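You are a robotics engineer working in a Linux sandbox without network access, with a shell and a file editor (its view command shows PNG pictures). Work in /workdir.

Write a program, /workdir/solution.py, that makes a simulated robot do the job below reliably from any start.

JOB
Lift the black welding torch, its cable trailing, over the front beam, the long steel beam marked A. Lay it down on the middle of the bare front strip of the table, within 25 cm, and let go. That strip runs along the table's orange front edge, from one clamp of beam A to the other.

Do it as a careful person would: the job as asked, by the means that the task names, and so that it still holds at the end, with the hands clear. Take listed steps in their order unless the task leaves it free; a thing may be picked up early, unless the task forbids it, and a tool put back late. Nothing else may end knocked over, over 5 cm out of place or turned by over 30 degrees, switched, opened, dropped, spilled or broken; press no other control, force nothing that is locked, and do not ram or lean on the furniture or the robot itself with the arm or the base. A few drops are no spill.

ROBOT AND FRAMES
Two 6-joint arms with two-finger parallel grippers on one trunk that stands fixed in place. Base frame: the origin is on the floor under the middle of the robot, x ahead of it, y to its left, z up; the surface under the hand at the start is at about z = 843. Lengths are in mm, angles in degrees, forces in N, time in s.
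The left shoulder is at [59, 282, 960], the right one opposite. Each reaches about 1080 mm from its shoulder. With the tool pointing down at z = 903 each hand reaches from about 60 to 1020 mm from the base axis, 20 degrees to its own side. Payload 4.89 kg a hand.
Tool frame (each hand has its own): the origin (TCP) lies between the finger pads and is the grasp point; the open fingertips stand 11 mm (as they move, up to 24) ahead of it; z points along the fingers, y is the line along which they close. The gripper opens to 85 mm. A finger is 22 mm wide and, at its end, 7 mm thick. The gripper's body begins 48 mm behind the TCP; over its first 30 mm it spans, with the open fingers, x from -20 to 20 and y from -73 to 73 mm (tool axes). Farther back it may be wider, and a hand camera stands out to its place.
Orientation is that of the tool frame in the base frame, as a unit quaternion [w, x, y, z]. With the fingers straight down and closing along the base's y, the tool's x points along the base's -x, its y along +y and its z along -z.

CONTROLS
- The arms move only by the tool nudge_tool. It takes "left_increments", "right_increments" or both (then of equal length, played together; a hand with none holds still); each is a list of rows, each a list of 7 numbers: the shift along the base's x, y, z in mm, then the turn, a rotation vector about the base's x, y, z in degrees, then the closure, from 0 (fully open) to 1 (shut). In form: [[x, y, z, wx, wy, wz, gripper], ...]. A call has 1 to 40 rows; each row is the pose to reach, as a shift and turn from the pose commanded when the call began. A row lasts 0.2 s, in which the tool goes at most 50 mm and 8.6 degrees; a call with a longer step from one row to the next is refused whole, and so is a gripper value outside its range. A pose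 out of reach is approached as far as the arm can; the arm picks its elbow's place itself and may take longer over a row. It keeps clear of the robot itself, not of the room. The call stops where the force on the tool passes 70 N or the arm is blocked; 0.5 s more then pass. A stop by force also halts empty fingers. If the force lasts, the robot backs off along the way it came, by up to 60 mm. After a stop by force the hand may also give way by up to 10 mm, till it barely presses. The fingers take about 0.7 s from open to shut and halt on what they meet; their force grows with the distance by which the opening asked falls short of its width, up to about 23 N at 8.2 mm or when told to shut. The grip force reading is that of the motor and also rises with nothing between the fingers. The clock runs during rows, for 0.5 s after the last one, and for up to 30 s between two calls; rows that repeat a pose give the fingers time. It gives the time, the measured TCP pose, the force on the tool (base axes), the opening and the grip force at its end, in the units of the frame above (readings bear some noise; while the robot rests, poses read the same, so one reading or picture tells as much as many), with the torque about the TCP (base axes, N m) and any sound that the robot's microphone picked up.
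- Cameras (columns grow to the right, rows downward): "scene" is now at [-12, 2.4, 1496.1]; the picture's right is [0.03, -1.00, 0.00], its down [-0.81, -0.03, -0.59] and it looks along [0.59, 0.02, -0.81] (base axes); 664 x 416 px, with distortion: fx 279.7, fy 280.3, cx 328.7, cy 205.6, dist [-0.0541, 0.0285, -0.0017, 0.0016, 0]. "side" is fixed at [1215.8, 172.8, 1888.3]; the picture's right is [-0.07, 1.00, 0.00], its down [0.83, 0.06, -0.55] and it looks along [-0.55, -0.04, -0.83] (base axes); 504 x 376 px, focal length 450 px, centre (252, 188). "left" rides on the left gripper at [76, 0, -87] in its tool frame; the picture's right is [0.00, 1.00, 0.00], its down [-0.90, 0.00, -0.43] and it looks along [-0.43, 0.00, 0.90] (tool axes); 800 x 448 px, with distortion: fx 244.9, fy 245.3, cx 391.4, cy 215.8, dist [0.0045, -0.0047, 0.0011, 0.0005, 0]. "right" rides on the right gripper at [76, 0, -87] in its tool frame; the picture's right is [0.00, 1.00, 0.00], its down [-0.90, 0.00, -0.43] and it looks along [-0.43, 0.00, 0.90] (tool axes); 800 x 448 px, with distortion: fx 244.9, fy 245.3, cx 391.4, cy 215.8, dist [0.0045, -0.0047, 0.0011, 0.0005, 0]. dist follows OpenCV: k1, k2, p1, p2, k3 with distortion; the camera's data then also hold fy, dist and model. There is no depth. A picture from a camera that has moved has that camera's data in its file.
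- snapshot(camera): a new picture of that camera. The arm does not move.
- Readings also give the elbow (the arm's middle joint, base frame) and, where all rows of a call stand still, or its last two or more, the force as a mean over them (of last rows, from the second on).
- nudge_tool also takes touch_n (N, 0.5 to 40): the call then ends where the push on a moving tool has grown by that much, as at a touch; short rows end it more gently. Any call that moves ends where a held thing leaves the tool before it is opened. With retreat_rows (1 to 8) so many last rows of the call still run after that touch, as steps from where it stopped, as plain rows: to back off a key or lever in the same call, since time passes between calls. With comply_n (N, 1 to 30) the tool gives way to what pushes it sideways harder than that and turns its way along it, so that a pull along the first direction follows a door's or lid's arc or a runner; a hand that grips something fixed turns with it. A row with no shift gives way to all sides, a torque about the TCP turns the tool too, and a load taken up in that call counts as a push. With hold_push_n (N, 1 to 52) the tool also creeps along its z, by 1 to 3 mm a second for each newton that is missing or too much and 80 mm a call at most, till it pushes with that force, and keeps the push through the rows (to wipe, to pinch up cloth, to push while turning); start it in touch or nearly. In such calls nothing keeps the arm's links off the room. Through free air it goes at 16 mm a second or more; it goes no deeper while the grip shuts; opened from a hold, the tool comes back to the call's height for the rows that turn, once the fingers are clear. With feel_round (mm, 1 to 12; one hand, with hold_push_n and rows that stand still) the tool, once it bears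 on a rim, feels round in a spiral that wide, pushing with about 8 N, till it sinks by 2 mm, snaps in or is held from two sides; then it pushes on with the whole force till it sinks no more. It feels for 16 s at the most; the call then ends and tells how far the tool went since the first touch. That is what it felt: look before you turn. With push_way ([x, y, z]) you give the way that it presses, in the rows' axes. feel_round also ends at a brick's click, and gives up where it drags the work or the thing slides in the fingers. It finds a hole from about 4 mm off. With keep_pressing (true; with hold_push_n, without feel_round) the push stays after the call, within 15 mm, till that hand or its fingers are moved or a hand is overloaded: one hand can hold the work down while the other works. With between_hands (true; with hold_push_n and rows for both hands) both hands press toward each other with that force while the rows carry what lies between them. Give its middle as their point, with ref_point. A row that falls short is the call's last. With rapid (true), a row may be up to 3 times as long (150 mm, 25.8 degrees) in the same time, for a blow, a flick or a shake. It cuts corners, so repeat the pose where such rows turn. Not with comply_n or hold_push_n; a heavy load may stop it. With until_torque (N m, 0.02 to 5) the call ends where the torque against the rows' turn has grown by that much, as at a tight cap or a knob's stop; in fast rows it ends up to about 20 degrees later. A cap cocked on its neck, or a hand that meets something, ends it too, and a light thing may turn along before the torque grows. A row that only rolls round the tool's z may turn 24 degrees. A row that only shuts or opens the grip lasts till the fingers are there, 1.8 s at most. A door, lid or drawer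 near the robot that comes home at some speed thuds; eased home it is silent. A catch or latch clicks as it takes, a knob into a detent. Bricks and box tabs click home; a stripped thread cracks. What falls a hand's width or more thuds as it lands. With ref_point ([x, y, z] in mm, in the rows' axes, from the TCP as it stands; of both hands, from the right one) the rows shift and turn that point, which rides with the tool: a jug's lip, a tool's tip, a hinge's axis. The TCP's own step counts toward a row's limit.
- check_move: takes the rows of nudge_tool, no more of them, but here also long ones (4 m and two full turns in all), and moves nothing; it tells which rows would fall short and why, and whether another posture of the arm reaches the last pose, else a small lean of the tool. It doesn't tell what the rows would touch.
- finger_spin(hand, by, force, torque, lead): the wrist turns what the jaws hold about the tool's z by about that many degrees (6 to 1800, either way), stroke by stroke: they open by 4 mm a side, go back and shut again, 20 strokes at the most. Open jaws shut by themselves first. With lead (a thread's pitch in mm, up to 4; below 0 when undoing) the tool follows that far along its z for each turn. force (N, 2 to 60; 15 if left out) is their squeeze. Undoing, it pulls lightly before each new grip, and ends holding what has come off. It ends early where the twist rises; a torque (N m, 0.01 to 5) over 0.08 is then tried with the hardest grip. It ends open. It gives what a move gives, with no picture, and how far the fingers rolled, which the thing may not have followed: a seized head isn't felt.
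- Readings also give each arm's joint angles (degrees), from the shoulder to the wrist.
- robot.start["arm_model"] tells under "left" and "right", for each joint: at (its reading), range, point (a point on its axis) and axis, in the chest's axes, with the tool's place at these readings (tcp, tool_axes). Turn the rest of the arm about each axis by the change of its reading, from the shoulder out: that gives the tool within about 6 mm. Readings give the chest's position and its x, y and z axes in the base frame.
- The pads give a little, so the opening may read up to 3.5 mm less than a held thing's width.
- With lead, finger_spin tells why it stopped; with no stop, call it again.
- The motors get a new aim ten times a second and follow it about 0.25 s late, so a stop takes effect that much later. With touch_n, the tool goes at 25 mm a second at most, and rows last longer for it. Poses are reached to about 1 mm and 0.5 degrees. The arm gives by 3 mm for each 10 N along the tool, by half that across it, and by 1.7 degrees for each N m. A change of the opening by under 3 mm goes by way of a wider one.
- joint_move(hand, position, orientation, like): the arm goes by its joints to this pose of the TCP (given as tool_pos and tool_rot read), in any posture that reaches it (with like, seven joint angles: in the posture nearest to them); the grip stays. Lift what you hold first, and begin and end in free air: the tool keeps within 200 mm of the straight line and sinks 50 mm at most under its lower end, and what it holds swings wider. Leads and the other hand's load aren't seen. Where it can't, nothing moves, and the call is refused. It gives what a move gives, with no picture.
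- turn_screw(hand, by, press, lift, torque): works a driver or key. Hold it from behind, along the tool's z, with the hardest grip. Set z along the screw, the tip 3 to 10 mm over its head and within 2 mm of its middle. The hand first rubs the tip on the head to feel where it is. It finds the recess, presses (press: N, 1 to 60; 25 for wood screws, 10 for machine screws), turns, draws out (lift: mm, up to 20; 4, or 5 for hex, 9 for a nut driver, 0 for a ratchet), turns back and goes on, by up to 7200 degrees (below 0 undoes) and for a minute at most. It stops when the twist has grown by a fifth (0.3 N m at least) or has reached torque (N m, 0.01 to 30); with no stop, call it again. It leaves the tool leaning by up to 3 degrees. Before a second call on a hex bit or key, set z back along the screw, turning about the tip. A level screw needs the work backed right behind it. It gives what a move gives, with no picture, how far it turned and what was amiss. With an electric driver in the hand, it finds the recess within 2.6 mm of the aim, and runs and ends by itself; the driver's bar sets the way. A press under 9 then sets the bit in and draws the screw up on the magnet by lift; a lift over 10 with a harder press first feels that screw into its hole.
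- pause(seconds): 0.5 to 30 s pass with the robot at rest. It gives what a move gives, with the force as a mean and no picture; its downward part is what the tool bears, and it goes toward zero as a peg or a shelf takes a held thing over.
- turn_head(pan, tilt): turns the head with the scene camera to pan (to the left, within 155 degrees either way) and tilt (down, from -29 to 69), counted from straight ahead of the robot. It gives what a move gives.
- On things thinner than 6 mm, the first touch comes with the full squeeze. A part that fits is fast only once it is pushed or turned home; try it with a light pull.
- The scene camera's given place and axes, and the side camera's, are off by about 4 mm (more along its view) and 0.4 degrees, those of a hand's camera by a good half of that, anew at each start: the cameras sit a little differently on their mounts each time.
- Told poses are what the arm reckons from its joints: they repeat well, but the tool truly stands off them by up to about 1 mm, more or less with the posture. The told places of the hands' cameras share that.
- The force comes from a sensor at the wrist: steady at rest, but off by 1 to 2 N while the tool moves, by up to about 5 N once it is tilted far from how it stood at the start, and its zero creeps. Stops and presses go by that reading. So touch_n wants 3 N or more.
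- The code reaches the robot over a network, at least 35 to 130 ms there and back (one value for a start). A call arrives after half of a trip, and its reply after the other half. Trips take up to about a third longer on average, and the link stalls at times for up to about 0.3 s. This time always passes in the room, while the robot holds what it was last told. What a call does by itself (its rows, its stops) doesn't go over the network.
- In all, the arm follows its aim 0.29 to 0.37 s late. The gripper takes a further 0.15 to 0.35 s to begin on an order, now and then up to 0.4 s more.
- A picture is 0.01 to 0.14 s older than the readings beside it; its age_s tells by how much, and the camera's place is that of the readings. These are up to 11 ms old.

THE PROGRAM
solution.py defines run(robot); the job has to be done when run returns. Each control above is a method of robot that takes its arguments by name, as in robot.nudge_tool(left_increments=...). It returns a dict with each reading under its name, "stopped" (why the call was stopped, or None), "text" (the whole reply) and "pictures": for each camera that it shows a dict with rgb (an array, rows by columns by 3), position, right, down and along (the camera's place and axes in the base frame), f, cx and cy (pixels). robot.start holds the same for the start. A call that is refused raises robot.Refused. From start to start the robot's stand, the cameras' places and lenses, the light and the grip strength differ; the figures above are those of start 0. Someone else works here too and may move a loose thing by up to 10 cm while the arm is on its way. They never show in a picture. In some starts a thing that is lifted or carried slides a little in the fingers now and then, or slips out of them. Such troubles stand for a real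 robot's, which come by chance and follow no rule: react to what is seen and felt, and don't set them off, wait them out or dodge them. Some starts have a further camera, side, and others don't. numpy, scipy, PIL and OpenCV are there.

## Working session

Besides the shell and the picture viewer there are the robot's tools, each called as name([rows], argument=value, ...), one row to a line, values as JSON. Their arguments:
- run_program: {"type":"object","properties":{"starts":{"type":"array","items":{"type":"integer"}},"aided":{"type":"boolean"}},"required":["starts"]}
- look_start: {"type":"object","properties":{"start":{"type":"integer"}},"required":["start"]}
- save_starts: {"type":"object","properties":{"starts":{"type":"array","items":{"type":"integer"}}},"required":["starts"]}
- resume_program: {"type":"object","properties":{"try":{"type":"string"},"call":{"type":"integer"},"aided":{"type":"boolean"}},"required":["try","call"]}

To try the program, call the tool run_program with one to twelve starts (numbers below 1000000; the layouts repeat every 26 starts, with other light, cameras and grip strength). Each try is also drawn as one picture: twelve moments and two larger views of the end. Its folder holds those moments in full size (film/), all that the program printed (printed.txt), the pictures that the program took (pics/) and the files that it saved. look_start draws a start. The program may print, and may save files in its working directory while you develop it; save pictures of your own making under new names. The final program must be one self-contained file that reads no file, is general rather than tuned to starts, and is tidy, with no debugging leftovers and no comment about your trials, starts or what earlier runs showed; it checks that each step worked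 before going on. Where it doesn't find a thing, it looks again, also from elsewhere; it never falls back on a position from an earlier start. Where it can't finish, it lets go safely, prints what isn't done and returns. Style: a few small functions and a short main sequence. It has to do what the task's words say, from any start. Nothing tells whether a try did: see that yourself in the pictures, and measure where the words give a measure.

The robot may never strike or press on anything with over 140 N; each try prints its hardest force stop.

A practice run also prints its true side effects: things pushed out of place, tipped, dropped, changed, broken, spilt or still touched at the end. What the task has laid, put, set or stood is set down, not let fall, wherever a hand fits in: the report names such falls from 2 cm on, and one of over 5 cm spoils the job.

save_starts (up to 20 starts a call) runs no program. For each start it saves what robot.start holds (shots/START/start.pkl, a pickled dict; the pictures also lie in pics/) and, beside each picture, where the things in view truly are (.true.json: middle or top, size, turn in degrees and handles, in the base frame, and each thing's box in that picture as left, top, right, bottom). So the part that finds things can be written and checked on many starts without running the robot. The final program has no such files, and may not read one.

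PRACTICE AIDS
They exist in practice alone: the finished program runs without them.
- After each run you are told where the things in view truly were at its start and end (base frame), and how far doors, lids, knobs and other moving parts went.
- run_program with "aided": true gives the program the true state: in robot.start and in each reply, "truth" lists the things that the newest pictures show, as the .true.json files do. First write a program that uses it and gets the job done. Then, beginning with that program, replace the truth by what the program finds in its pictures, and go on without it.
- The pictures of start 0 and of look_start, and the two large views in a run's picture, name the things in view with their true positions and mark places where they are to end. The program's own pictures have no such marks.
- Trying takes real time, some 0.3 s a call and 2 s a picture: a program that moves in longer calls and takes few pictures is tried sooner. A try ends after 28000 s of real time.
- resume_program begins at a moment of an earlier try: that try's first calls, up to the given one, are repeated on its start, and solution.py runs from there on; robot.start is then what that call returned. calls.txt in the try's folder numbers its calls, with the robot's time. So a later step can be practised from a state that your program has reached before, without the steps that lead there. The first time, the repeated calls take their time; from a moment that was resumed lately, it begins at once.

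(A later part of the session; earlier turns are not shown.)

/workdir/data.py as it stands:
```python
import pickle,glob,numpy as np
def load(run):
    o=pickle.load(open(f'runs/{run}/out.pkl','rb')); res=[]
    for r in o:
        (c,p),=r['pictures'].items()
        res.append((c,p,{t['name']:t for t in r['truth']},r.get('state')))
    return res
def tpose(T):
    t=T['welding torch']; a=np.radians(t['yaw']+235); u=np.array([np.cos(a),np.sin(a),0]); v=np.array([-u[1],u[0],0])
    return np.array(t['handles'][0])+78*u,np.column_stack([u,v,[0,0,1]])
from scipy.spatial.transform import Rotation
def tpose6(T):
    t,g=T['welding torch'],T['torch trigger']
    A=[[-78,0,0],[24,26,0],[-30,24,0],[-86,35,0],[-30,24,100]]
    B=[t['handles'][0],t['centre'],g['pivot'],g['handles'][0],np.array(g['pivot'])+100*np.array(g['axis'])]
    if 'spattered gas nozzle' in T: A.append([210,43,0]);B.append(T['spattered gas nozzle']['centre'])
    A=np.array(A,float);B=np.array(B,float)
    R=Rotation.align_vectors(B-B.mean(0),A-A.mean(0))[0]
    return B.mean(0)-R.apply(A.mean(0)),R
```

```bash
cd /workdir; cat runs/008_start5/log.txt | cut -c1-220 | head -150
```

```text
1 2.4 nudge lr [620.3, 380.0, 1197.5] [-0.7, -0.2, 0.1] 85.0 0.0   
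2    snap 0 left ([[750.0, -38.0, 865.0]], -145.0, None)
3    snap 1 right ([[750.0, -38.0, 865.0]], -145.0, None)
5    snap 2 scene ([[750.0, -38.0, 865.0]], -145.0, None)
6 5.0 nudge lr [615.5, 380.1, 1198.8] [-0.2, 0.4, -0.2] 85.0 0.1   
7    snap 3 left ([[750.0, -38.0, 865.0]], -145.0, None)
8    snap 4 right ([[750.0, -38.0, 865.0]], -145.0, None)
9    snap 5 scene ([[750.0, -38.0, 865.0]], -145.0, None)
10    check ['left'] every row is in reach
11 8.2 pause  [615.5, 380.1, 1198.7] [-0.15, 0.28, 0.11] 85.0 0.1   
12 12.7 nudge l [751.1, 32.3, 988.8] [0.0, 0.2, 0.2] 66.3 0.0   
13    snap 6 left ([[750.0, -38.0, 865.0]], -145.0, [0.0, 0.0, 1.0])
14    snap 7 right ([[750.0, -38.0, 865.0]], -145.0, [0.0, 0.0, 1.0])
15    snap 8 scene ([[750.0, -38.0, 865.0]], -145.0, [0.0, 0.0, 1.0])
16    check ['left'] every row is in reach
17 16.5 nudge l [750.7, 37.6, 924.2] [0.0, 0.4, 0.6] 66.3 0.0   
18 19.6 nudge l [749.9, 37.5, 868.7] [-0.9, 0.1, 0.6] 66.3 0.0   
19    snap 9 left ([[750.0, -38.0, 865.0]], -145.0, [0.0, 0.0, 1.0])
20 21.2 nudge l [749.9, 37.5, 868.9] [-0.8, 0.2, 0.3] 66.3 0.1   
21 23.1 nudge l [750.2, 37.5, 869.0] [-0.3, 0.03, 0.56] 44.1 25.4   
22 24.6 nudge l [750.2, 38.5, 888.1] [0.3, 0.1, -10.2] 44.1 25.3   
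23 25.6 pause  [750.3, 38.5, 888.3] [0.4, 0.0, -9.83] 44.1 25.8   
24    snap 10 left ([[750.0, -38.0, 884.0]], -145.0, [0.0, 0.0, 1.0])
25 28.4 nudge l [749.9, 36.8, 993.5] [-0.3, 0.3, 0.1] 0.0 18.4 stopped in row 7 (left hand): the held thing left the tool; the comman  
26 30.5 nudge l [749.9, 36.9, 993.5] [-0.38, 0.34, 0.17] 66.3 0.0   
27 32.4 nudge l [749.8, 37.2, 1053.7] [0.0, 0.1, -0.3] 66.3 0.1   
28 33.5 nudge l [749.9, 37.0, 1063.3] [-0.6, -0.1, -0.1] 66.3 0.0   
29 38.1 nudge lr [619.7, 379.8, 1197.5] [0.0, 0.3, -0.1] 85.0 0.1   
30    snap 11 left ([[775.0, -35.0, 865.0]], -138.0, None)
31    snap 12 right ([[775.0, -35.0, 865.0]], -138.0, None)
32    snap 13 scene ([[775.0, -35.0, 865.0]], -138.0, None)
33    check ['left'] every row is in reach
34 41.0 pause  [619.8, 379.8, 1197.2] [-0.2, 0.33, -0.03] 85.0 0.0   
35 45.9 nudge l [765.5, 35.0, 988.8] [-0.1, 0.0, 0.5] 66.3 0.2   
36    snap 14 left ([[775.0, -35.0, 865.0]], -138.0, [0.0, 0.0, 1.0])
37    snap 15 right ([[775.0, -35.0, 865.0]], -138.0, [0.0, 0.0, 1.0])
38    snap 16 scene ([[775.0, -35.0, 865.0]], -138.0, [0.0, 0.0, 1.0])
39    check ['left'] every row is in reach
40 49.8 nudge l [765.9, 39.8, 924.2] [-0.2, 0.2, 0.4] 66.3 0.1   
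41 53.0 nudge l [765.3, 40.2, 869.8] [-0.1, 0.2, 0.6] 66.3 0.2   
42    snap 17 left ([[775.0, -35.0, 865.0]], -138.0, [0.0, 0.0, 1.0])
43 54.5 nudge l [765.2, 40.1, 869.8] [-0.23, 0.47, 0.65] 66.3 0.1   
44 56.4 nudge l [764.4, 40.4, 869.7] [-1.89, 0.53, 0.83] 44.1 26.0   
45 57.7 nudge l [765.3, 40.6, 888.5] [-0.4, 0.0, -9.3] 44.1 25.7   
46 58.7 pause  [765.4, 40.6, 888.5] [-0.28, 0.11, -9.37] 44.1 25.9   
47    snap 18 left ([[776.0, -35.0, 883.0]], -138.0, [-0.01, 0.0, 1.0])
48 61.8 nudge l [764.4, 39.9, 994.1] [-0.7, 0.2, 0.1] 0.0 19.2 stopped in row 7 (left hand): the held thing left the tool; the comman thud 
49 63.9 nudge l [764.4, 39.9, 994.1] [-0.7, 0.16, 0.3] 65.9 0.0   
50 66.1 nudge l [764.3, 39.9, 1054.4] [-0.4, 0.2, 0.1] 65.9 0.1   
51 67.2 nudge l [764.2, 39.9, 1062.9] [-0.6, -0.1, -0.5] 65.9 0.1   
52 72.1 nudge lr [634.4, 380.3, 1197.3] [-0.4, -0.1, 0.5] 85.0 0.1   
53    snap 19 left ([[767.0, -39.0, 869.0]], -123.0, None)
54    snap 20 right ([[767.0, -39.0, 869.0]], -123.0, None)
55    snap 21 scene ([[767.0, -39.0, 869.0]], -123.0, None)
56    check ['left'] every row is in reach
57 74.7 pause  [634.4, 380.1, 1197.3] [-0.18, -0.12, 0.22] 85.0 0.0   
58 80.3 nudge l [739.5, 26.1, 989.5] [-0.5, 0.3, 0.6] 65.9 0.0   
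59    snap 22 left ([[767.0, -39.0, 869.0]], -123.0, [-0.02, 0.04, 1.0])
60    snap 23 right ([[767.0, -39.0, 869.0]], -123.0, [-0.02, 0.04, 1.0])
61    snap 24 scene ([[767.0, -39.0, 869.0]], -123.0, [-0.02, 0.04, 1.0])
62    check ['left'] every row is in reach
63 84.3 nudge l [737.3, 31.8, 924.2] [-0.9, 0.0, 0.3] 65.9 0.1   
64 87.5 nudge l [737.3, 31.5, 869.4] [-0.7, 0.2, 0.6] 65.9 0.1   
65    snap 25 left ([[767.0, -39.0, 869.0]], -123.0, [-0.02, 0.04, 1.0])
66 88.9 nudge l [737.3, 31.5, 869.5] [-0.5, 0.1, 0.7] 65.9 0.1   
67 90.9 nudge l [737.5, 31.7, 868.6] [-0.33, 0.02, 0.9] 44.1 25.4   
68 92.2 nudge l [738.0, 31.0, 887.8] [1.4, -0.4, -12.8] 44.1 26.0   
69 93.2 pause  [738.0, 31.0, 888.2] [0.75, 0.05, -12.84] 44.1 26.1   
70    snap 26 left ([[766.0, -38.0, 895.0]], -123.0, [-0.06, 0.11, 0.99])
71 95.8 nudge l [738.0, 32.1, 994.6] [4.9, 0.2, -12.9] 44.1 25.9   
72 96.8 pause  [738.0, 32.0, 994.8] [4.9, -0.09, -12.43] 44.1 26.4   
73    snap 27 left ([[760.0, -26.0, 1023.0]], -127.0, [-0.18, 0.4, 0.9])
74 98.7 pause  [738.0, 32.0, 994.9] [4.93, -0.17, -12.04] 44.1 25.7   
75 105.3 nudge l [737.7, 31.6, 877.8] [1.4, -0.3, -9.8] 44.1 25.9 stopped in row 30 (left hand): the force on the tool changed by as muc  
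76 106.4 pause  [737.4, 31.5, 878.0] [1.84, -0.94, -8.95] 44.1 25.3   
77 107.5 nudge l [737.2, 31.3, 877.7] [2.4, -1.1, -8.1] 44.1 25.4   
78 108.5 pause  [737.2, 31.4, 877.6] [2.42, -1.01, -7.93] 44.1 26.4   
79 109.6 nudge l [737.3, 31.5, 876.3] [2.6, -0.8, -5.7] 44.1 25.7   
80 110.7 pause  [737.2, 31.5, 876.2] [2.67, -0.96, -6.17] 44.1 25.4   
81 111.8 nudge l [737.4, 31.3, 875.2] [2.7, -0.9, -5.5] 44.1 25.5   
82 112.8 pause  [737.4, 31.3, 875.0] [2.95, -0.9, -5.4] 44.1 25.9   
83 114.0 nudge l [737.5, 31.6, 873.5] [3.0, -1.2, -4.6] 44.1 25.9   
84 115.0 pause  [737.4, 31.6, 873.4] [3.24, -1.19, -4.68] 44.1 26.0   
85 116.1 nudge l [737.4, 31.7, 872.2] [3.1, -1.3, -4.6] 44.1 26.1   
86 117.1 pause  [737.4, 31.7, 872.2] [3.19, -1.3, -4.46] 44.1 26.0   
87 118.3 nudge l [737.7, 31.7, 871.3] [1.5, -0.1, -2.0] 44.1 25.7   
88 119.3 pause  [737.7, 31.7, 871.3] [2.0, -0.03, -2.31] 44.1 25.5   
89 120.4 nudge l [737.7, 31.7, 871.3] [3.9, -0.6, 1.0] 44.1 25.7   
90 121.5 pause  [737.6, 31.7, 871.3] [3.69, -0.53, 1.08] 44.1 26.0   
91 124.2 nudge l [737.8, 31.8, 871.4] [-0.62, 0.08, -1.22] 65.5 0.0   
92 126.3 nudge l [737.6, 30.9, 928.0] [-0.7, -0.1, -0.1] 65.5 0.0   
93 128.2 nudge l [737.4, 30.8, 1063.2] [-0.8, 0.2, -0.2] 65.5 0.1   
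94 133.8 nudge lr [607.9, 379.7, 1197.4] [0.0, -0.2, 0.5] 85.0 0.0   
95    snap 28 left ([[767.0, -38.0, 870.0]], -122.0, None)
96    snap 29 right ([[767.0, -38.0, 870.0]], -122.0, None)
97    snap 30 scene ([[767.0, -38.0, 870.0]], -122.0, None)
98    check ['left'] every row is in reach
99 136.3 pause  [608.1, 379.5, 1197.4] [-0.2, 0.04, 0.57] 85.0 0.1   
100 141.8 nudge l [739.5, 28.2, 989.0] [-0.6, 0.2, 0.3] 66.3 0.0   
101    snap 31 left ([[767.0, -38.0, 870.0]], -122.0, [-0.02, 0.05, 1.0])
102    snap 32 right ([[767.0, -38.0, 870.0]], -122.0, [-0.02, 0.05, 1.0])
103    snap 33 scene ([[767.0, -38.0, 870.0]], -122.0, [-0.02, 0.05, 1.0])
104    check ['left'] every row is in reach
105 145.8 nudge l [737.8, 32.0, 924.0] [-0.5, -0.2, 0.5] 66.3 0.0   
106 149.0 nudge l [738.2, 31.4, 869.6] [-0.2, 0.0, 0.7] 66.3 0.0   
107    snap 34 left ([[767.0, -38.0, 870.0]], -122.0, [-0.02, 0.05, 1.0])
108 150.4 nudge l [738.3, 33.4, 869.5] [-0.3, 0.1, 0.2] 66.3 0.2   
109 152.4 nudge l [737.8, 33.1, 869.7] [-0.79, -0.1, 0.34] 44.1 25.6   
110 153.7 nudge l [737.8, 33.2, 888.5] [-1.4, 0.5, -13.0] 44.1 25.9   
111 154.7 pause  [738.3, 33.3, 889.0] [-1.62, 0.83, -13.41] 44.1 25.8   
112    snap 35 left ([[768.0, -36.0, 895.0]], -122.0, [-0.06, 0.12, 0.99])
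113 158.2 nudge l [736.6, 37.7, 987.1] [-5.8, 14.2, -23.6] 46.0 19.7   
114 159.2 pause  [738.1, 35.6, 991.0] [-3.38, 10.61, -21.14] 46.0 23.6   
115    snap 36 left ([[757.0, -18.0, 989.0]], -130.0, [-0.05, 0.48, 0.87])
116 160.8 pause  [739.3, 33.0, 994.3] [2.69, 1.6, -12.65] 46.0 22.8  pop 
117 163.3 nudge l [739.6, 32.6, 981.8] [2.2, 1.2, -12.2] 45.6 23.7 stopped in row 10 (left hand): the force on the tool changed by as muc  
118 164.3 pause  [739.2, 32.8, 983.0] [3.86, -0.55, -11.15] 45.6 23.4   
119 165.5 nudge l [738.9, 32.3, 981.9] [5.6, -2.1, -9.5] 45.6 23.2   
120 166.5 pause  [738.9, 32.3, 981.7] [5.48, -1.95, -9.47] 45.6 23.5   
121 167.6 nudge l [739.5, 32.3, 980.6] [5.5, -2.7, -9.3] 45.6 23.7   
122 168.7 pause  [739.4, 32.3, 980.6] [5.42, -2.4, -9.35] 45.6 23.4   
123 169.8 nudge l [739.2, 32.2, 979.8] [6.1, -2.9, -8.4] 45.6 23.9   
124 170.8 pause  [739.1, 32.3, 979.5] [6.08, -2.71, -8.59] 45.6 23.7   
125 171.9 nudge l [738.9, 31.9, 978.1] [6.5, -3.6, -7.9] 45.6 23.7   
126 173.0 pause  [738.9, 32.0, 977.8] [6.42, -3.37, -8.22] 45.6 23.5   
127 174.1 nudge l [739.3, 32.0, 976.8] [5.6, -2.8, -8.4] 45.6 23.3   
128 175.1 pause  [739.2, 32.1, 976.5] [5.59, -2.76, -8.48] 45.6 23.0   
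129 176.2 nudge l [738.8, 31.7, 975.3] [6.2, -3.3, -7.9] 45.6 23.5   
130 177.3 pause  [738.8, 31.9, 975.0] [6.21, -3.11, -8.15] 45.6 23.0   
131 178.4 nudge l [739.2, 31.6, 973.8] [6.7, -3.4, -7.9] 45.6 23.3   
132 179.4 pause  [739.1, 31.7, 973.4] [6.61, -3.06, -8.0] 45.6 23.1   
133 180.5 nudge l [739.3, 32.0, 972.7] [6.6, -2.9, -8.1] 45.6 22.9   
134 181.6 pause  [739.1, 31.9, 972.3] [6.27, -2.51, -8.31] 45.6 23.7   
135 182.7 nudge l [739.1, 31.7, 971.1] [6.1, -3.1, -8.2] 45.6 23.6   
136 183.7 pause  [739.1, 31.9, 970.9] [6.12, -2.85, -8.33] 45.6 23.2   
137 184.8 nudge l [739.3, 32.0, 969.3] [5.8, -2.7, -8.6] 45.6 22.9   
138 185.9 pause  [739.1, 32.0, 969.0] [5.52, -2.22, -8.76] 45.6 23.1   
139 187.0 nudge l [739.0, 32.2, 968.0] [5.6, -2.2, -8.3] 45.6 24.0   
140 188.1 pause  [738.9, 32.4, 967.8] [5.39, -2.06, -8.58] 45.6 23.3   
141 189.2 nudge l [739.5, 32.4, 966.5] [5.8, -2.9, -8.4] 45.6 23.1   
142 190.2 pause  [739.3, 32.4, 966.1] [5.79, -2.64, -8.32] 45.6 23.8   
143 191.3 nudge l [739.2, 32.2, 964.5] [6.4, -3.2, -8.1] 45.6 22.9   
144 192.4 pause  [739.2, 32.3, 964.2] [6.36, -3.02, -8.16] 45.6 23.2   
145 193.5 nudge l [739.1, 31.9, 963.2] [6.6, -2.8, -7.7] 45.6 23.5   
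146 194.5 pause  [739.0, 32.0, 963.0] [6.34, -2.88, -7.98] 45.6 23.8   
147 195.6 nudge l [739.2, 31.9, 962.2] [6.4, -2.9, -7.6] 45.6 23.5   
148 196.7 pause  [739.1, 32.0, 962.0] [6.07, -2.68, -7.65] 45.6 23.2   
149 197.8 nudge l [739.2, 31.6, 961.0] [6.2, -2.4, -7.4] 45.6 22.9   
150 200.7 nudge l [739.2, 31.8, 961.4] [0.11, 0.58, -2.35] 66.3 0.0   
151 202.8 nudge l [739.5, 26.4, 1017.1] [-0.3, 1.0, 0.4] 66.3 0.0   
```

View /workdir/runs/008_start5/film.png

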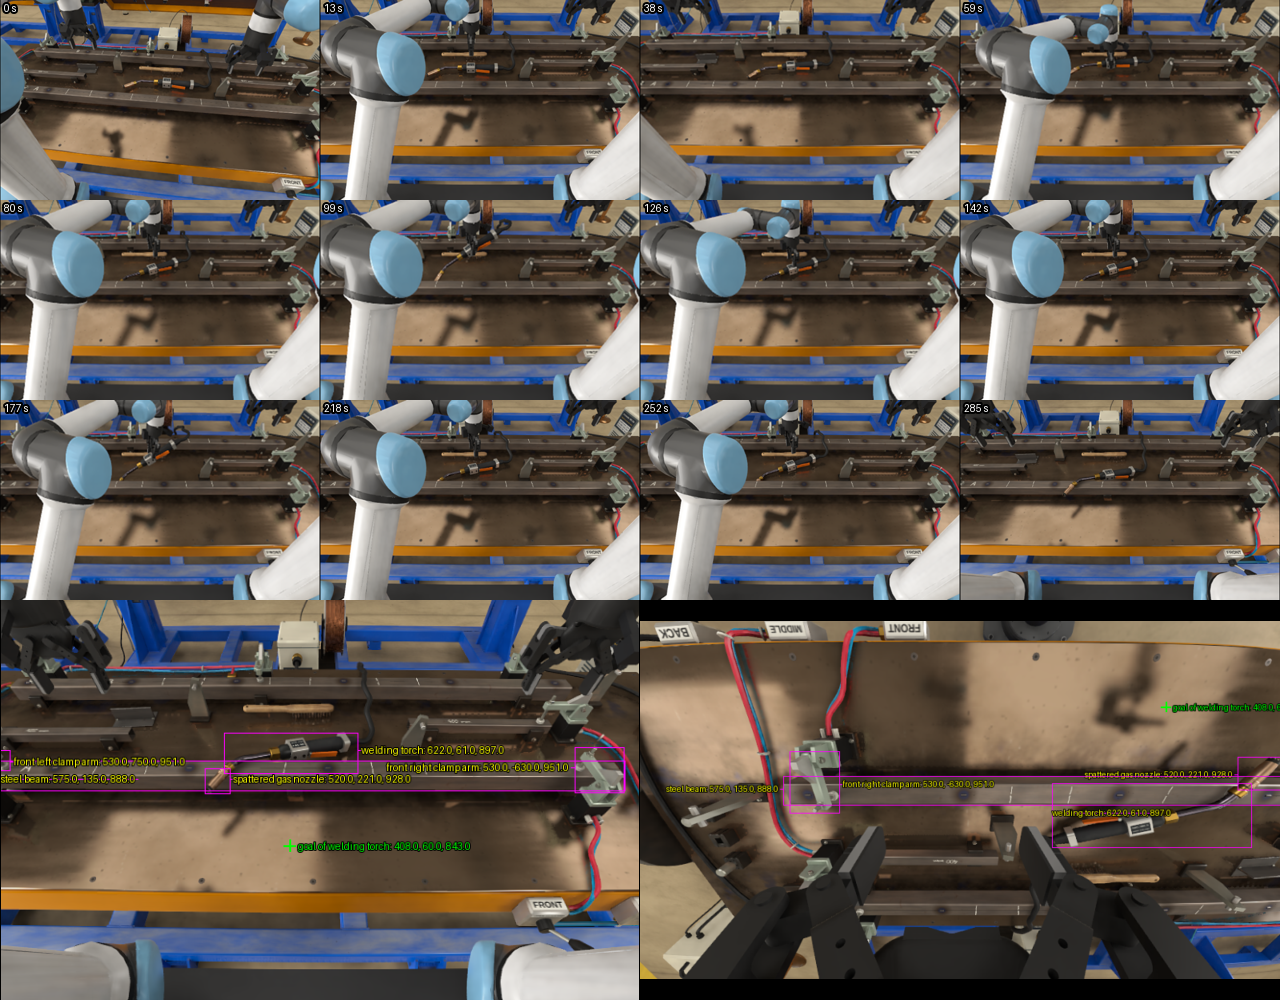

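```bash
cd /workdir; cat runs/008_start5/log.txt | cut -c1-200 | sed -n '151,220p'; ls runs/004_start5 runs/005_start5; cat runs/004_start5/printed.txt | cut -c1-200 | head -40; cat runs/008_start5/calls.txt | sed -n '20,27p' | cut -c1-400
```

```text
152 204.2 nudge l [739.6, 26.2, 1063.0] [-0.1, 0.6, -0.2] 66.3 0.1   
153 209.7 nudge lr [610.1, 380.3, 1198.4] [-0.5, -0.4, 0.1] 85.0 0.1   
154    snap 37 left ([[766.0, -45.0, 867.0]], -126.0, None)
155    snap 38 right ([[766.0, -45.0, 867.0]], -126.0, None)
156    snap 39 scene ([[766.0, -45.0, 867.0]], -126.0, None)
157    check ['left'] every row is in reach
158 212.3 pause  [610.1, 380.2, 1198.3] [-0.5, -0.24, 0.05] 85.0 0.1   
159 217.6 nudge l [742.4, 21.1, 988.5] [-0.6, -0.2, 0.8] 66.3 0.0   
160    snap 40 left ([[766.0, -45.0, 867.0]], -126.0, [-0.01, 0.02, 1.0])
161    snap 41 right ([[766.0, -45.0, 867.0]], -126.0, [-0.01, 0.02, 1.0])
162    snap 42 scene ([[766.0, -45.0, 867.0]], -126.0, [-0.01, 0.02, 1.0])
163    check ['left'] every row is in reach
164 221.2 nudge l [741.0, 26.9, 924.2] [-0.6, -0.2, 0.5] 66.3 0.0   
165 224.3 nudge l [741.4, 26.2, 869.0] [-0.6, 0.3, 0.2] 66.3 0.0   
166    snap 43 left ([[766.0, -45.0, 867.0]], -126.0, [-0.01, 0.02, 1.0])
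167 225.7 nudge l [741.6, 26.9, 869.4] [-0.5, -0.2, 0.3] 66.3 0.1   
168 227.6 nudge l [740.8, 26.5, 869.3] [-2.94, 0.02, 0.77] 44.1 25.9   
169 228.9 nudge l [741.8, 27.1, 887.9] [1.7, 0.5, -9.5] 44.1 26.0   
170 230.0 pause  [741.7, 26.7, 888.9] [1.67, 0.17, -10.22] 44.1 25.9   
171    snap 44 left ([[766.0, -45.0, 887.0]], -126.0, [-0.01, 0.03, 1.0])
172 233.2 nudge l [740.9, 26.6, 993.3] [-0.7, 0.0, 0.5] 0.0 20.7 stopped in row 7 (left hand): the held thing left the tool; the comman  
173 235.3 nudge l [740.9, 26.6, 993.3] [-0.74, -0.01, 0.42] 66.3 0.0   
174 237.4 nudge l [741.1, 26.3, 1053.3] [-0.6, -0.1, -0.1] 66.3 0.0   
175 238.5 nudge l [740.8, 26.5, 1063.4] [-0.6, 0.0, -0.2] 66.3 0.1   
176 244.1 nudge lr [610.5, 379.8, 1197.5] [0.1, -0.1, -0.1] 85.0 0.1   
177    snap 45 left ([[797.0, -28.0, 871.0]], -121.0, None)
178    snap 46 right ([[797.0, -28.0, 871.0]], -121.0, None)
179    snap 47 scene ([[797.0, -28.0, 871.0]], -121.0, None)
180    check ['left'] every row is in reach
181 246.3 pause  [610.7, 379.8, 1197.5] [-0.1, -0.06, 0.21] 85.0 0.0   
182 251.8 nudge l [768.5, 36.6, 989.2] [-0.6, 0.3, 0.5] 66.3 0.0   
183    snap 48 left ([[797.0, -28.0, 871.0]], -121.0, [-0.03, 0.06, 1.0])
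184    snap 49 right ([[797.0, -28.0, 871.0]], -121.0, [-0.03, 0.06, 1.0])
185    snap 50 scene ([[797.0, -28.0, 871.0]], -121.0, [-0.03, 0.06, 1.0])
186    check ['left'] every row is in reach
187 254.9 nudge l [766.9, 41.4, 924.2] [-0.2, 0.3, 0.3] 66.3 0.0   
188 258.1 nudge l [765.7, 41.1, 869.0] [-0.9, 0.2, 0.3] 66.3 0.1   
189    snap 51 left ([[797.0, -28.0, 871.0]], -121.0, [-0.03, 0.06, 1.0])
190 259.5 nudge l [765.7, 41.1, 869.1] [-0.8, 0.1, 0.3] 66.3 0.0   
191 261.4 nudge l [765.8, 41.3, 869.1] [1.34, 0.06, 0.36] 44.1 25.5   
192 262.7 nudge l [765.3, 41.4, 888.3] [-1.0, 0.0, -9.1] 44.1 26.1   
193 263.8 pause  [765.4, 41.3, 888.4] [-0.7, 0.05, -9.15] 44.1 25.8   
194    snap 52 left ([[796.0, -28.0, 890.0]], -121.0, [-0.02, 0.06, 1.0])
195 266.1 nudge l [766.2, 41.6, 993.4] [0.4, 0.2, -10.5] 44.1 26.1   
196 267.2 pause  [766.2, 41.6, 993.4] [0.29, 0.22, -10.53] 44.1 26.2   
197    snap 53 left ([[798.0, -28.0, 994.0]], -120.0, [-0.02, 0.04, 1.0])
198 270.1 nudge l [603.3, 34.9, 992.6] [2.6, 0.5, -10.4] 44.1 25.4   
199 271.9 nudge l [602.8, 35.1, 993.1] [0.32, 0.12, -2.84] 49.5 0.0   
200 273.4 pause  [602.7, 35.1, 993.1] [-0.47, 0.12, 0.04] 49.5 0.0   
201 275.3 nudge l [602.7, 35.1, 993.1] [-0.55, 0.16, 0.12] 0.0 21.3   
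202 277.4 nudge l [602.7, 35.1, 993.1] [-0.51, 0.27, 0.13] 65.9 0.1   
203 279.5 nudge l [602.6, 35.1, 1053.3] [-0.5, -0.1, -0.3] 65.9 0.1   
204 280.7 nudge l [602.4, 35.1, 1062.7] [-0.9, 0.2, -0.5] 65.9 0.0   
205 285.2 nudge lr [472.5, 379.7, 1198.4] [-0.7, -0.1, -0.2] 84.6 0.1   
206    snap 54 left ([[690.0, -18.0, 881.0]], -120.0, None)
207    snap 55 right ([[690.0, -18.0, 881.0]], -120.0, None)
208    snap 56 scene ([[690.0, -18.0, 881.0]], -120.0, None)
runs/004_start5:
calls.txt
film
film.png
log.txt
out.pkl
pics
printed.txt
solution.py

runs/005_start5:
calls.txt
film
film.png
log.txt
out.pkl
pics
printed.txt
solution.py
20 21.2 s nudge_tool
21 23.1 s nudge_tool
22 24.6 s nudge_tool
23 25.6 s pause
24 25.6 s snapshot
25 28.4 s nudge_tool
26 30.5 s nudge_tool
27 32.4 s nudge_tool
```

```bash
cd /workdir; grep -l "left the tool" runs/*/printed.txt runs/*/log.txt runs/*/calls.txt 2>/dev/null; grep "left the tool" runs/*/printed.txt | cut -c1-250; sed -n '17,30p' runs/007_start11/log.txt | cut -c1-200
```

```text
runs/007_start11/printed.txt
runs/008_start5/printed.txt
runs/004_start11/log.txt
runs/007_start11/log.txt
runs/008_start5/log.txt
runs/007_start11/printed.txt:Setback: the carry ended early: stopped in row 7 (left hand): the held thing left the tool; the commanded pose is now the measured one
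runs/008_start5/printed.txt:Setback: the carry ended early: stopped in row 7 (left hand): the held thing left the tool; the commanded pose is now the measured one
runs/008_start5/printed.txt:Setback: the carry ended early: stopped in row 7 (left hand): the held thing left the tool; the commanded pose is now the measured one
runs/008_start5/printed.txt:Setback: the carry ended early: stopped in row 7 (left hand): the held thing left the tool; the commanded pose is now the measured one
18 19.1 nudge l [751.3, 32.2, 869.9] [0.2, -0.1, 0.1] 66.6 0.0   
19    snap 9 left ([[750.0, -38.0, 865.0]], -145.0, [0.0, 0.0, 1.0])
20 20.5 nudge l [751.2, 32.3, 869.7] [0.1, 0.0, 0.3] 66.6 0.1   
21 23.0 nudge l [750.2, 32.1, 870.0] [-2.65, 0.48, 1.81] 44.2 28.4   
22 24.3 nudge l [751.5, 32.7, 889.5] [0.7, -0.3, -10.4] 44.2 29.0   
23 25.4 pause  [751.6, 32.7, 889.2] [0.64, -0.42, -10.01] 44.2 28.9   
24    snap 10 left ([[752.0, -38.0, 884.0]], -145.0, [0.0, 0.0, 1.0])
25 28.4 nudge l [750.5, 31.5, 993.5] [0.3, -0.2, -0.3] 0.0 21.0 stopped in row 7 (left hand): the held thing left the tool; the comman thud 
26 30.7 nudge l [750.5, 31.4, 993.4] [0.17, -0.37, -0.27] 65.9 0.1   
27 32.8 nudge l [750.6, 31.6, 1053.3] [0.1, -0.5, -0.2] 65.9 0.0   
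28 33.9 nudge l [750.6, 31.7, 1063.0] [-0.2, -0.2, -0.4] 65.9 0.0   
29 38.6 nudge lr [620.7, 380.2, 1198.2] [0.4, -1.0, 0.0] 85.1 0.1   
30    snap 11 left ([[779.0, -32.0, 865.0]], -137.0, None)
31    snap 12 right ([[779.0, -32.0, 865.0]], -137.0, None)
```

```bash
cd /workdir; cat runs/004_start11/log.txt | cut -c1-260 | head -30; echo; cat runs/004_start5/log.txt | cut -c1-260 | head -30; echo; cat runs/004_start5/solution.py | tail -45
```

```text
    left [724.0, 64.0, 865.0] -145.0 90 [[750.0, -38.0, 865.0]] None
    scene [724.0, 64.0, 865.0] -145.0 90 [[750.0, -38.0, 865.0]] None
    right [724.0, 64.0, 865.0] -145.0 90 [[750.0, -38.0, 865.0]] None
6.5 left None [[749.7, 35.6, 974.3], [0.2, 0.1, 0.0], [-0.02, 0.03, 0.01], 85.1, 0.1] {}
    left [724.0, 64.0, 865.0] -145.0 90 [[750.0, -38.0, 865.0]] [0.0, 0.0, 1.0]
7.7 left None [[750.5, 36.9, 910.7], [0.4, -0.5, 0.3], [0.09, 0.06, 0.0], 85.1, 0.0] {}
10.2 left None [[750.2, 36.0, 868.6], [0.0, 0.0, 0.5], [0.0, -0.01, 0.01], 85.1, 0.2] {}
    left [724.0, 64.0, 865.0] -145.0 90 [[750.0, -38.0, 865.0]] [0.0, 0.0, 1.0]
12.4 left None [[750.4, 35.9, 869.1], [-0.8, 0.4, 0.5], [-0.03, -0.06, 0.04], 44.2, 29.0] {}
14.3 left None [[749.9, 36.4, 889.5], [0.8, -0.1, -9.7], [0.17, 0.02, 0.11], 44.2, 28.9] {}
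    left [723.0, 65.0, 885.0] -145.0 90 [[750.0, -38.0, 885.0]] [0.0, 0.0, 1.0]
17.1 left stopped in row 10 (left hand): the held thing left the tool; the commanded pose is now the measured one [[749.9, 35.3, 980.7], [0.2, -0.2, -0.2], [0.04, 0.01, 0.0], 0.0, 22.2] {'heard': 'thud'}
    left [744.0, 76.0, 865.0] -140.0 90 [[778.0, -24.0, 865.0]] [0.0, 0.0, 1.0]
18.9 left None [[749.9, 35.3, 981.1], [-0.1, -0.2, -0.4], [0.03, -0.04, 0.01], 85.1, 0.1] {}
20.0 left None [[749.7, 35.4, 1009.8], [0.1, -0.3, -0.3], [0.05, 0.0, 0.0], 85.1, 0.1] {}
    left [744.0, 76.0, 865.0] -140.0 90 [[778.0, -24.0, 865.0]] [0.0, 0.0, 1.0]
    right [744.0, 76.0, 865.0] -140.0 90 [[778.0, -24.0, 865.0]] [0.0, 0.0, 1.0]
    scene [744.0, 76.0, 865.0] -140.0 90 [[778.0, -24.0, 865.0]] [0.0, 0.0, 1.0]
21.4 left None [[771.9, 49.6, 974.7], [-0.3, -0.1, -0.1], [0.03, -0.05, 0.01], 85.1, 0.1] {}
    left [744.0, 76.0, 865.0] -140.0 90 [[778.0, -24.0, 865.0]] [0.0, 0.0, 1.0]
22.5 left None [[771.5, 49.5, 910.3], [0.2, -0.5, 0.2], [0.08, 0.04, 0.02], 85.1, 0.1] {}
25.1 left None [[771.8, 49.5, 868.7], [0.5, -0.4, 0.4], [0.07, 0.05, 0.01], 85.1, 0.1] {}
    left [744.0, 76.0, 865.0] -140.0 90 [[778.0, -24.0, 865.0]] [0.0, 0.0, 1.0]
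27.4 left None [[771.8, 50.7, 869.2], [4.3, -0.6, -0.1], [0.07, 0.12, 0.02], 44.2, 28.9] {}
29.3 left None [[770.9, 49.1, 889.5], [0.6, 0.0, -9.2], [0.11, 0.0, 0.08], 44.2, 29.0] {}
    left [742.0, 74.0, 886.0] -140.0 90 [[778.0, -26.0, 885.0]] [0.0, 0.0, 1.0]
32.1 left None [[771.7, 49.9, 979.7], [1.8, -0.1, -10.9], [0.36, 0.09, 0.35], 44.2, 28.5] {}
    left [743.0, 75.0, 976.0] -140.0 90 [[779.0, -25.0, 976.0]] [0.01, 0.0, 1.0]
35.7 left None [[602.9, 45.3, 980.1], [3.0, -0.2, -10.6], [0.39, 0.06, 0.65], 44.2, 28.4] {}
    left [574.0, 70.0, 976.0] -140.0 90 [[610.0, -30.0, 976.0]] [0.0, 0.0, 1.0]

    left [724.0, 64.0, 865.0] -145.0 90 [[750.0, -38.0, 865.0]] None
    scene [724.0, 64.0, 865.0] -145.0 90 [[750.0, -38.0, 865.0]] None
    right [724.0, 64.0, 865.0] -145.0 90 [[750.0, -38.0, 865.0]] None
6.5 left None [[750.0, 35.5, 975.2], [-0.4, 0.2, 0.0], [-0.04, -0.07, 0.01], 85.0, 0.2] {}
    left [724.0, 64.0, 865.0] -145.0 90 [[750.0, -38.0, 865.0]] [0.0, 0.0, 1.0]
7.6 left None [[749.8, 36.3, 910.2], [-0.2, 0.1, 0.4], [-0.01, -0.04, 0.01], 85.0, 0.1] {}
10.2 left None [[750.2, 36.2, 869.0], [-0.3, 0.0, 0.5], [0.01, -0.02, -0.01], 85.0, 0.1] {}
    left [724.0, 64.0, 865.0] -145.0 90 [[750.0, -38.0, 865.0]] [0.0, 0.0, 1.0]
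12.3 left None [[750.3, 36.2, 869.0], [0.0, 0.9, 0.3], [-0.03, -0.02, 0.04], 44.1, 25.9] {}
14.2 left None [[750.2, 36.2, 889.3], [0.2, 0.5, -9.7], [0.07, -0.09, 0.15], 44.1, 26.1] {}
    left [724.0, 64.0, 885.0] -145.0 90 [[750.0, -39.0, 885.0]] [0.0, 0.0, 1.0]
17.0 left None [[749.3, 36.1, 980.6], [1.6, 0.2, -10.8], [0.3, 0.0, 0.38], 44.1, 26.0] {}
    left [723.0, 64.0, 977.0] -145.0 90 [[750.0, -39.0, 976.0]] [0.0, -0.01, 1.0]
20.4 left None [[592.1, 37.6, 979.7], [2.7, 0.3, -10.5], [0.3, 0.01, 0.61], 44.1, 25.7] {}
    left [565.0, 65.0, 976.0] -145.0 88 [[593.0, -38.0, 972.0]] [-0.01, -0.04, 1.0]
23.8 left None [[432.8, 39.8, 979.9], [2.3, 0.0, -10.3], [0.26, -0.03, 0.56], 44.1, 25.5] {}
    left [407.0, 67.0, 977.0] -145.0 88 [[433.0, -36.0, 972.0]] [-0.01, -0.05, 1.0]
26.4 left None [[433.8, 39.8, 901.1], [2.4, 0.1, -8.5], [-0.05, -0.11, 0.58], 44.1, 25.1] {}
    left [407.0, 67.0, 897.0] -145.0 89 [[434.0, -35.0, 895.0]] [-0.01, -0.03, 1.0]
29.1 left stopped in row 11 (left hand): the force on the tool changed by as much as was asked; the commanded pose now lies on the row's line, as far along as the tool got [[432.7, 40.3, 869.3], [1.0, 0.1, -8.1], [-0.16, -0.12, 0.3], 44.1, 26.0] {}
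30.9 left None [[432.2, 40.3, 869.1], [-0.2, -0.1, 0.3], [0.01, -0.03, 0.0], 85.0, 0.1] {}
33.6 left None [[432.6, 40.1, 1010.1], [-0.7, 0.0, -0.1], [0.01, -0.1, -0.01], 85.0, 0.0] {}
    left [406.0, 68.0, 865.0] -144.0 90 [[435.0, -35.0, 865.0]] [0.0, 0.0, 1.0]
    right [406.0, 68.0, 865.0] -144.0 90 [[435.0, -35.0, 865.0]] [0.0, 0.0, 1.0]
    scene [406.0, 68.0, 865.0] -144.0 90 [[435.0, -35.0, 865.0]] [0.0, 0.0, 1.0]

        return [[*map(float,d*i/n),*map(float,w*i/n),g] for i in range(1,n+1)]
    def move(h,p,R,g=0,step=35,hold=0,**k):
        rw=rows(h,p,R,g,lambda d,w:int(max(np.linalg.norm(d)/step,np.linalg.norm(w)/7))+1)
        rw+=[rw[-1]]*hold
        r=st['r']=robot.nudge_tool(**{h+'_increments':rw},**k)
        print(r['t'],h,r['stopped'],[r[h+k] for k in ('_tool_pos','_wrist_force','_moment','_opening','_finger_force')],{k:v for k,v in r.items() if k not in robot.start and 'allow' not in k and 'mean' not in k and 'stopped' not in k},file=log)
        return r
    def snap(c):
        r=robot.snapshot(camera=c); r['state']={k:v for k,v in st['r'].items() if k!='pictures'}; out.append(r)
        T={t['name']:t for t in r['truth']}
        t=T.get('welding torch')
        if t:
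            print('   ',c,t['centre'],t['yaw'],t['tilt'],t['handles'],T.get('torch trigger',{}).get('axis'),file=log); st['t']=t
        return st.get('t')
    def pose(t):
        a=np.radians(t['yaw']+235); u=np.array([np.cos(a),np.sin(a),0])
        return np.array(t['handles'][0])+u*74, Rot.from_euler('z',a)*DOWN
    st['t']=[t for t in robot.start['truth'] if t['name']=='welding torch'][0]
    goal=np.array([t for t in robot.start['truth'] if 'strip' in t['name']][0]['top'])+[15,-40,22]
    st['r']=robot.nudge_tool(left_increments=rows('left',[560,400,1180],DOWN,0,10),right_increments=rows('right',[560,-400,1180],DOWN,0,10))
    snap('left');snap('scene')
    h,R=pose(snap('right'))
    H='left' if h[1]>0 else 'right'; O='left' if H=='right' else 'right'
    for k in range(3):
        for j in range(3):
            move(H,h+[0,0,110],R)
            h2,R=pose(snap(H)); d=np.linalg.norm(h2-h); h=h2
            if d<8: break
        move(H,h+[0,0,45],R)
        move(H,h+[0,0,4],R,step=5,touch_n=8)
        h2,R2=pose(snap(H))
        if np.linalg.norm(h2-h)>6:
            move(H,h+[0,0,110],R); h,R=h2,R2; continue
        move(H,h+[0,0,4],R,1,hold=3)
        ok=True
        for p,s in ((h+[0,0,25],6),(h+[0,0,115],12),((h+goal)/2+[0,0,115],15),(goal+[0,0,115],15),(goal+[0,0,35],12)):
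            r=move(H,p,R,1,step=s,hold=2); snap(H)
            if r['stopped'] or r[H+'_opening']<30: ok=False;break
        if ok:
            r=move(H,goal+[0,0,-5],R,1,step=4,touch_n=8)
        p=np.array(r[H+'_tool_pos'])
        move(H,p,R,0,hold=4)
        move(H,[p[0],p[1],1010],R,0,step=15); h,R=pose(snap(H)); snap(O); snap('scene')
        if ok: break
    pickle.dump(out,open('out.pkl','wb')); log.close()
```

```bash
cd /workdir; cat > t1.py <<'E'
import data,numpy as np,cv2,main as M
D=data.load('008_start5')
for i in (19,22,25,26,27,35,36,37,45,52,54):
    c,p,T,_=D[i]
    print(i,c,{k:(T[k].get('centre'),T[k].get('size')) for k in T if 'nozzle' in k or 'torch' in k})
    if 'torch trigger' in T:
        pl,R=data.tpose6(T); print('   ',pl.round(),R.as_euler('ZYX',degrees=True).round(1), 'tip',(pl+R.apply([236,63,0])).round())
print([ (k,v) for k,v in D[22][2].items() if 'beam' in k])
ims=[np.asarray(D[i][1]['rgb']) for i in (19,21,22,27)]
ims[1]=cv2.resize(ims[1],(800,448))
cv2.imwrite('v/a.png',cv2.resize(np.vstack([np.hstack(ims[:2]),np.hstack(ims[2:])]),None,fx=1.1,fy=1.1)[...,::-1])
E
python t1.py
```

```text
19 left {'welding torch': ([703.0, 46.0, 865.0], [209.0, 44.0, 378.0]), 'spattered gas nozzle': ([617.0, 212.0, 855.0], [23.0, 23.0, 62.0])}
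22 left {'welding torch': ([703.0, 46.0, 865.0], [209.0, 44.0, 378.0]), 'torch trigger': ([735.0, -39.0, 869.0], None), 'spattered gas nozzle': ([617.0, 212.0, 855.0], [23.0, 23.0, 62.0])}
    [737.  33. 866.] [112.3   2.7  -0.2] tip [589. 227. 854.]
25 left {'welding torch': ([703.0, 46.0, 865.0], [209.0, 44.0, 378.0]), 'torch trigger': ([735.0, -39.0, 869.0], None), 'spattered gas nozzle': ([617.0, 212.0, 855.0], [23.0, 23.0, 62.0])}
    [737.  33. 866.] [112.3   2.7  -0.2] tip [589. 227. 854.]
26 left {'welding torch': ([703.0, 46.0, 882.0], [209.0, 44.0, 378.0]), 'torch trigger': ([735.0, -38.0, 893.0], None), 'spattered gas nozzle': ([618.0, 212.0, 857.0], [23.0, 23.0, 62.0])}
    [737.  34. 885.] [112.2   7.3  -0.8] tip [590. 227. 854.]
27 left {'welding torch': ([703.0, 50.0, 978.0], [209.0, 44.0, 378.0]), 'torch trigger': ([729.0, -27.0, 1017.0], None), 'spattered gas nozzle': ([629.0, 202.0, 894.0], [23.0, 23.0, 62.0])}
    [735.  39. 989.] [110.4  26.1  -1.9] tip [603. 215. 883.]
35 left {'welding torch': ([703.0, 47.0, 882.0], [209.0, 44.0, 378.0]), 'torch trigger': ([736.0, -37.0, 893.0], None), 'spattered gas nozzle': ([617.0, 211.0, 856.0], [23.0, 23.0, 62.0])}
    [737.  35. 885.] [112.8   7.7  -0.3] tip [588. 227. 853.]
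36 left {'welding torch': ([699.0, 58.0, 943.0], [209.0, 44.0, 378.0]), 'torch trigger': ([726.0, -17.0, 987.0], None), 'spattered gas nozzle': ([618.0, 211.0, 858.0], [23.0, 23.0, 62.0])}
    [731.  47. 952.] [112.   27.5   7.9] tip [593. 222. 851.]
37 left {'welding torch': ([707.0, 43.0, 865.0], [209.0, 44.0, 378.0]), 'spattered gas nozzle': ([626.0, 217.0, 858.0], [23.0, 23.0, 62.0])}
45 left {'welding torch': ([731.0, 55.0, 865.0], [209.0, 44.0, 378.0]), 'spattered gas nozzle': ([636.0, 221.0, 854.0], [23.0, 23.0, 62.0])}
52 left {'welding torch': ([731.0, 55.0, 884.0], [209.0, 44.0, 378.0]), 'torch trigger': ([765.0, -30.0, 890.0], None), 'spattered gas nozzle': ([635.0, 221.0, 874.0], [23.0, 23.0, 62.0])}
    [763.  44. 885.] [114.4   3.2   0.7] tip [609. 233. 873.]
54 left {'welding torch': ([622.0, 61.0, 897.0], [209.0, 44.0, 378.0]), 'spattered gas nozzle': ([520.0, 221.0, 928.0], [23.0, 23.0, 62.0])}
[('steel beam', {'name': 'steel beam', 'centre': [950.0, 80.0, 888.0], 'size': [1730.0, 50.0, 50.0], 'yaw': -90.0, 'tilt': 0, 'foot_top_z': [863.0, 913.0]})]
```

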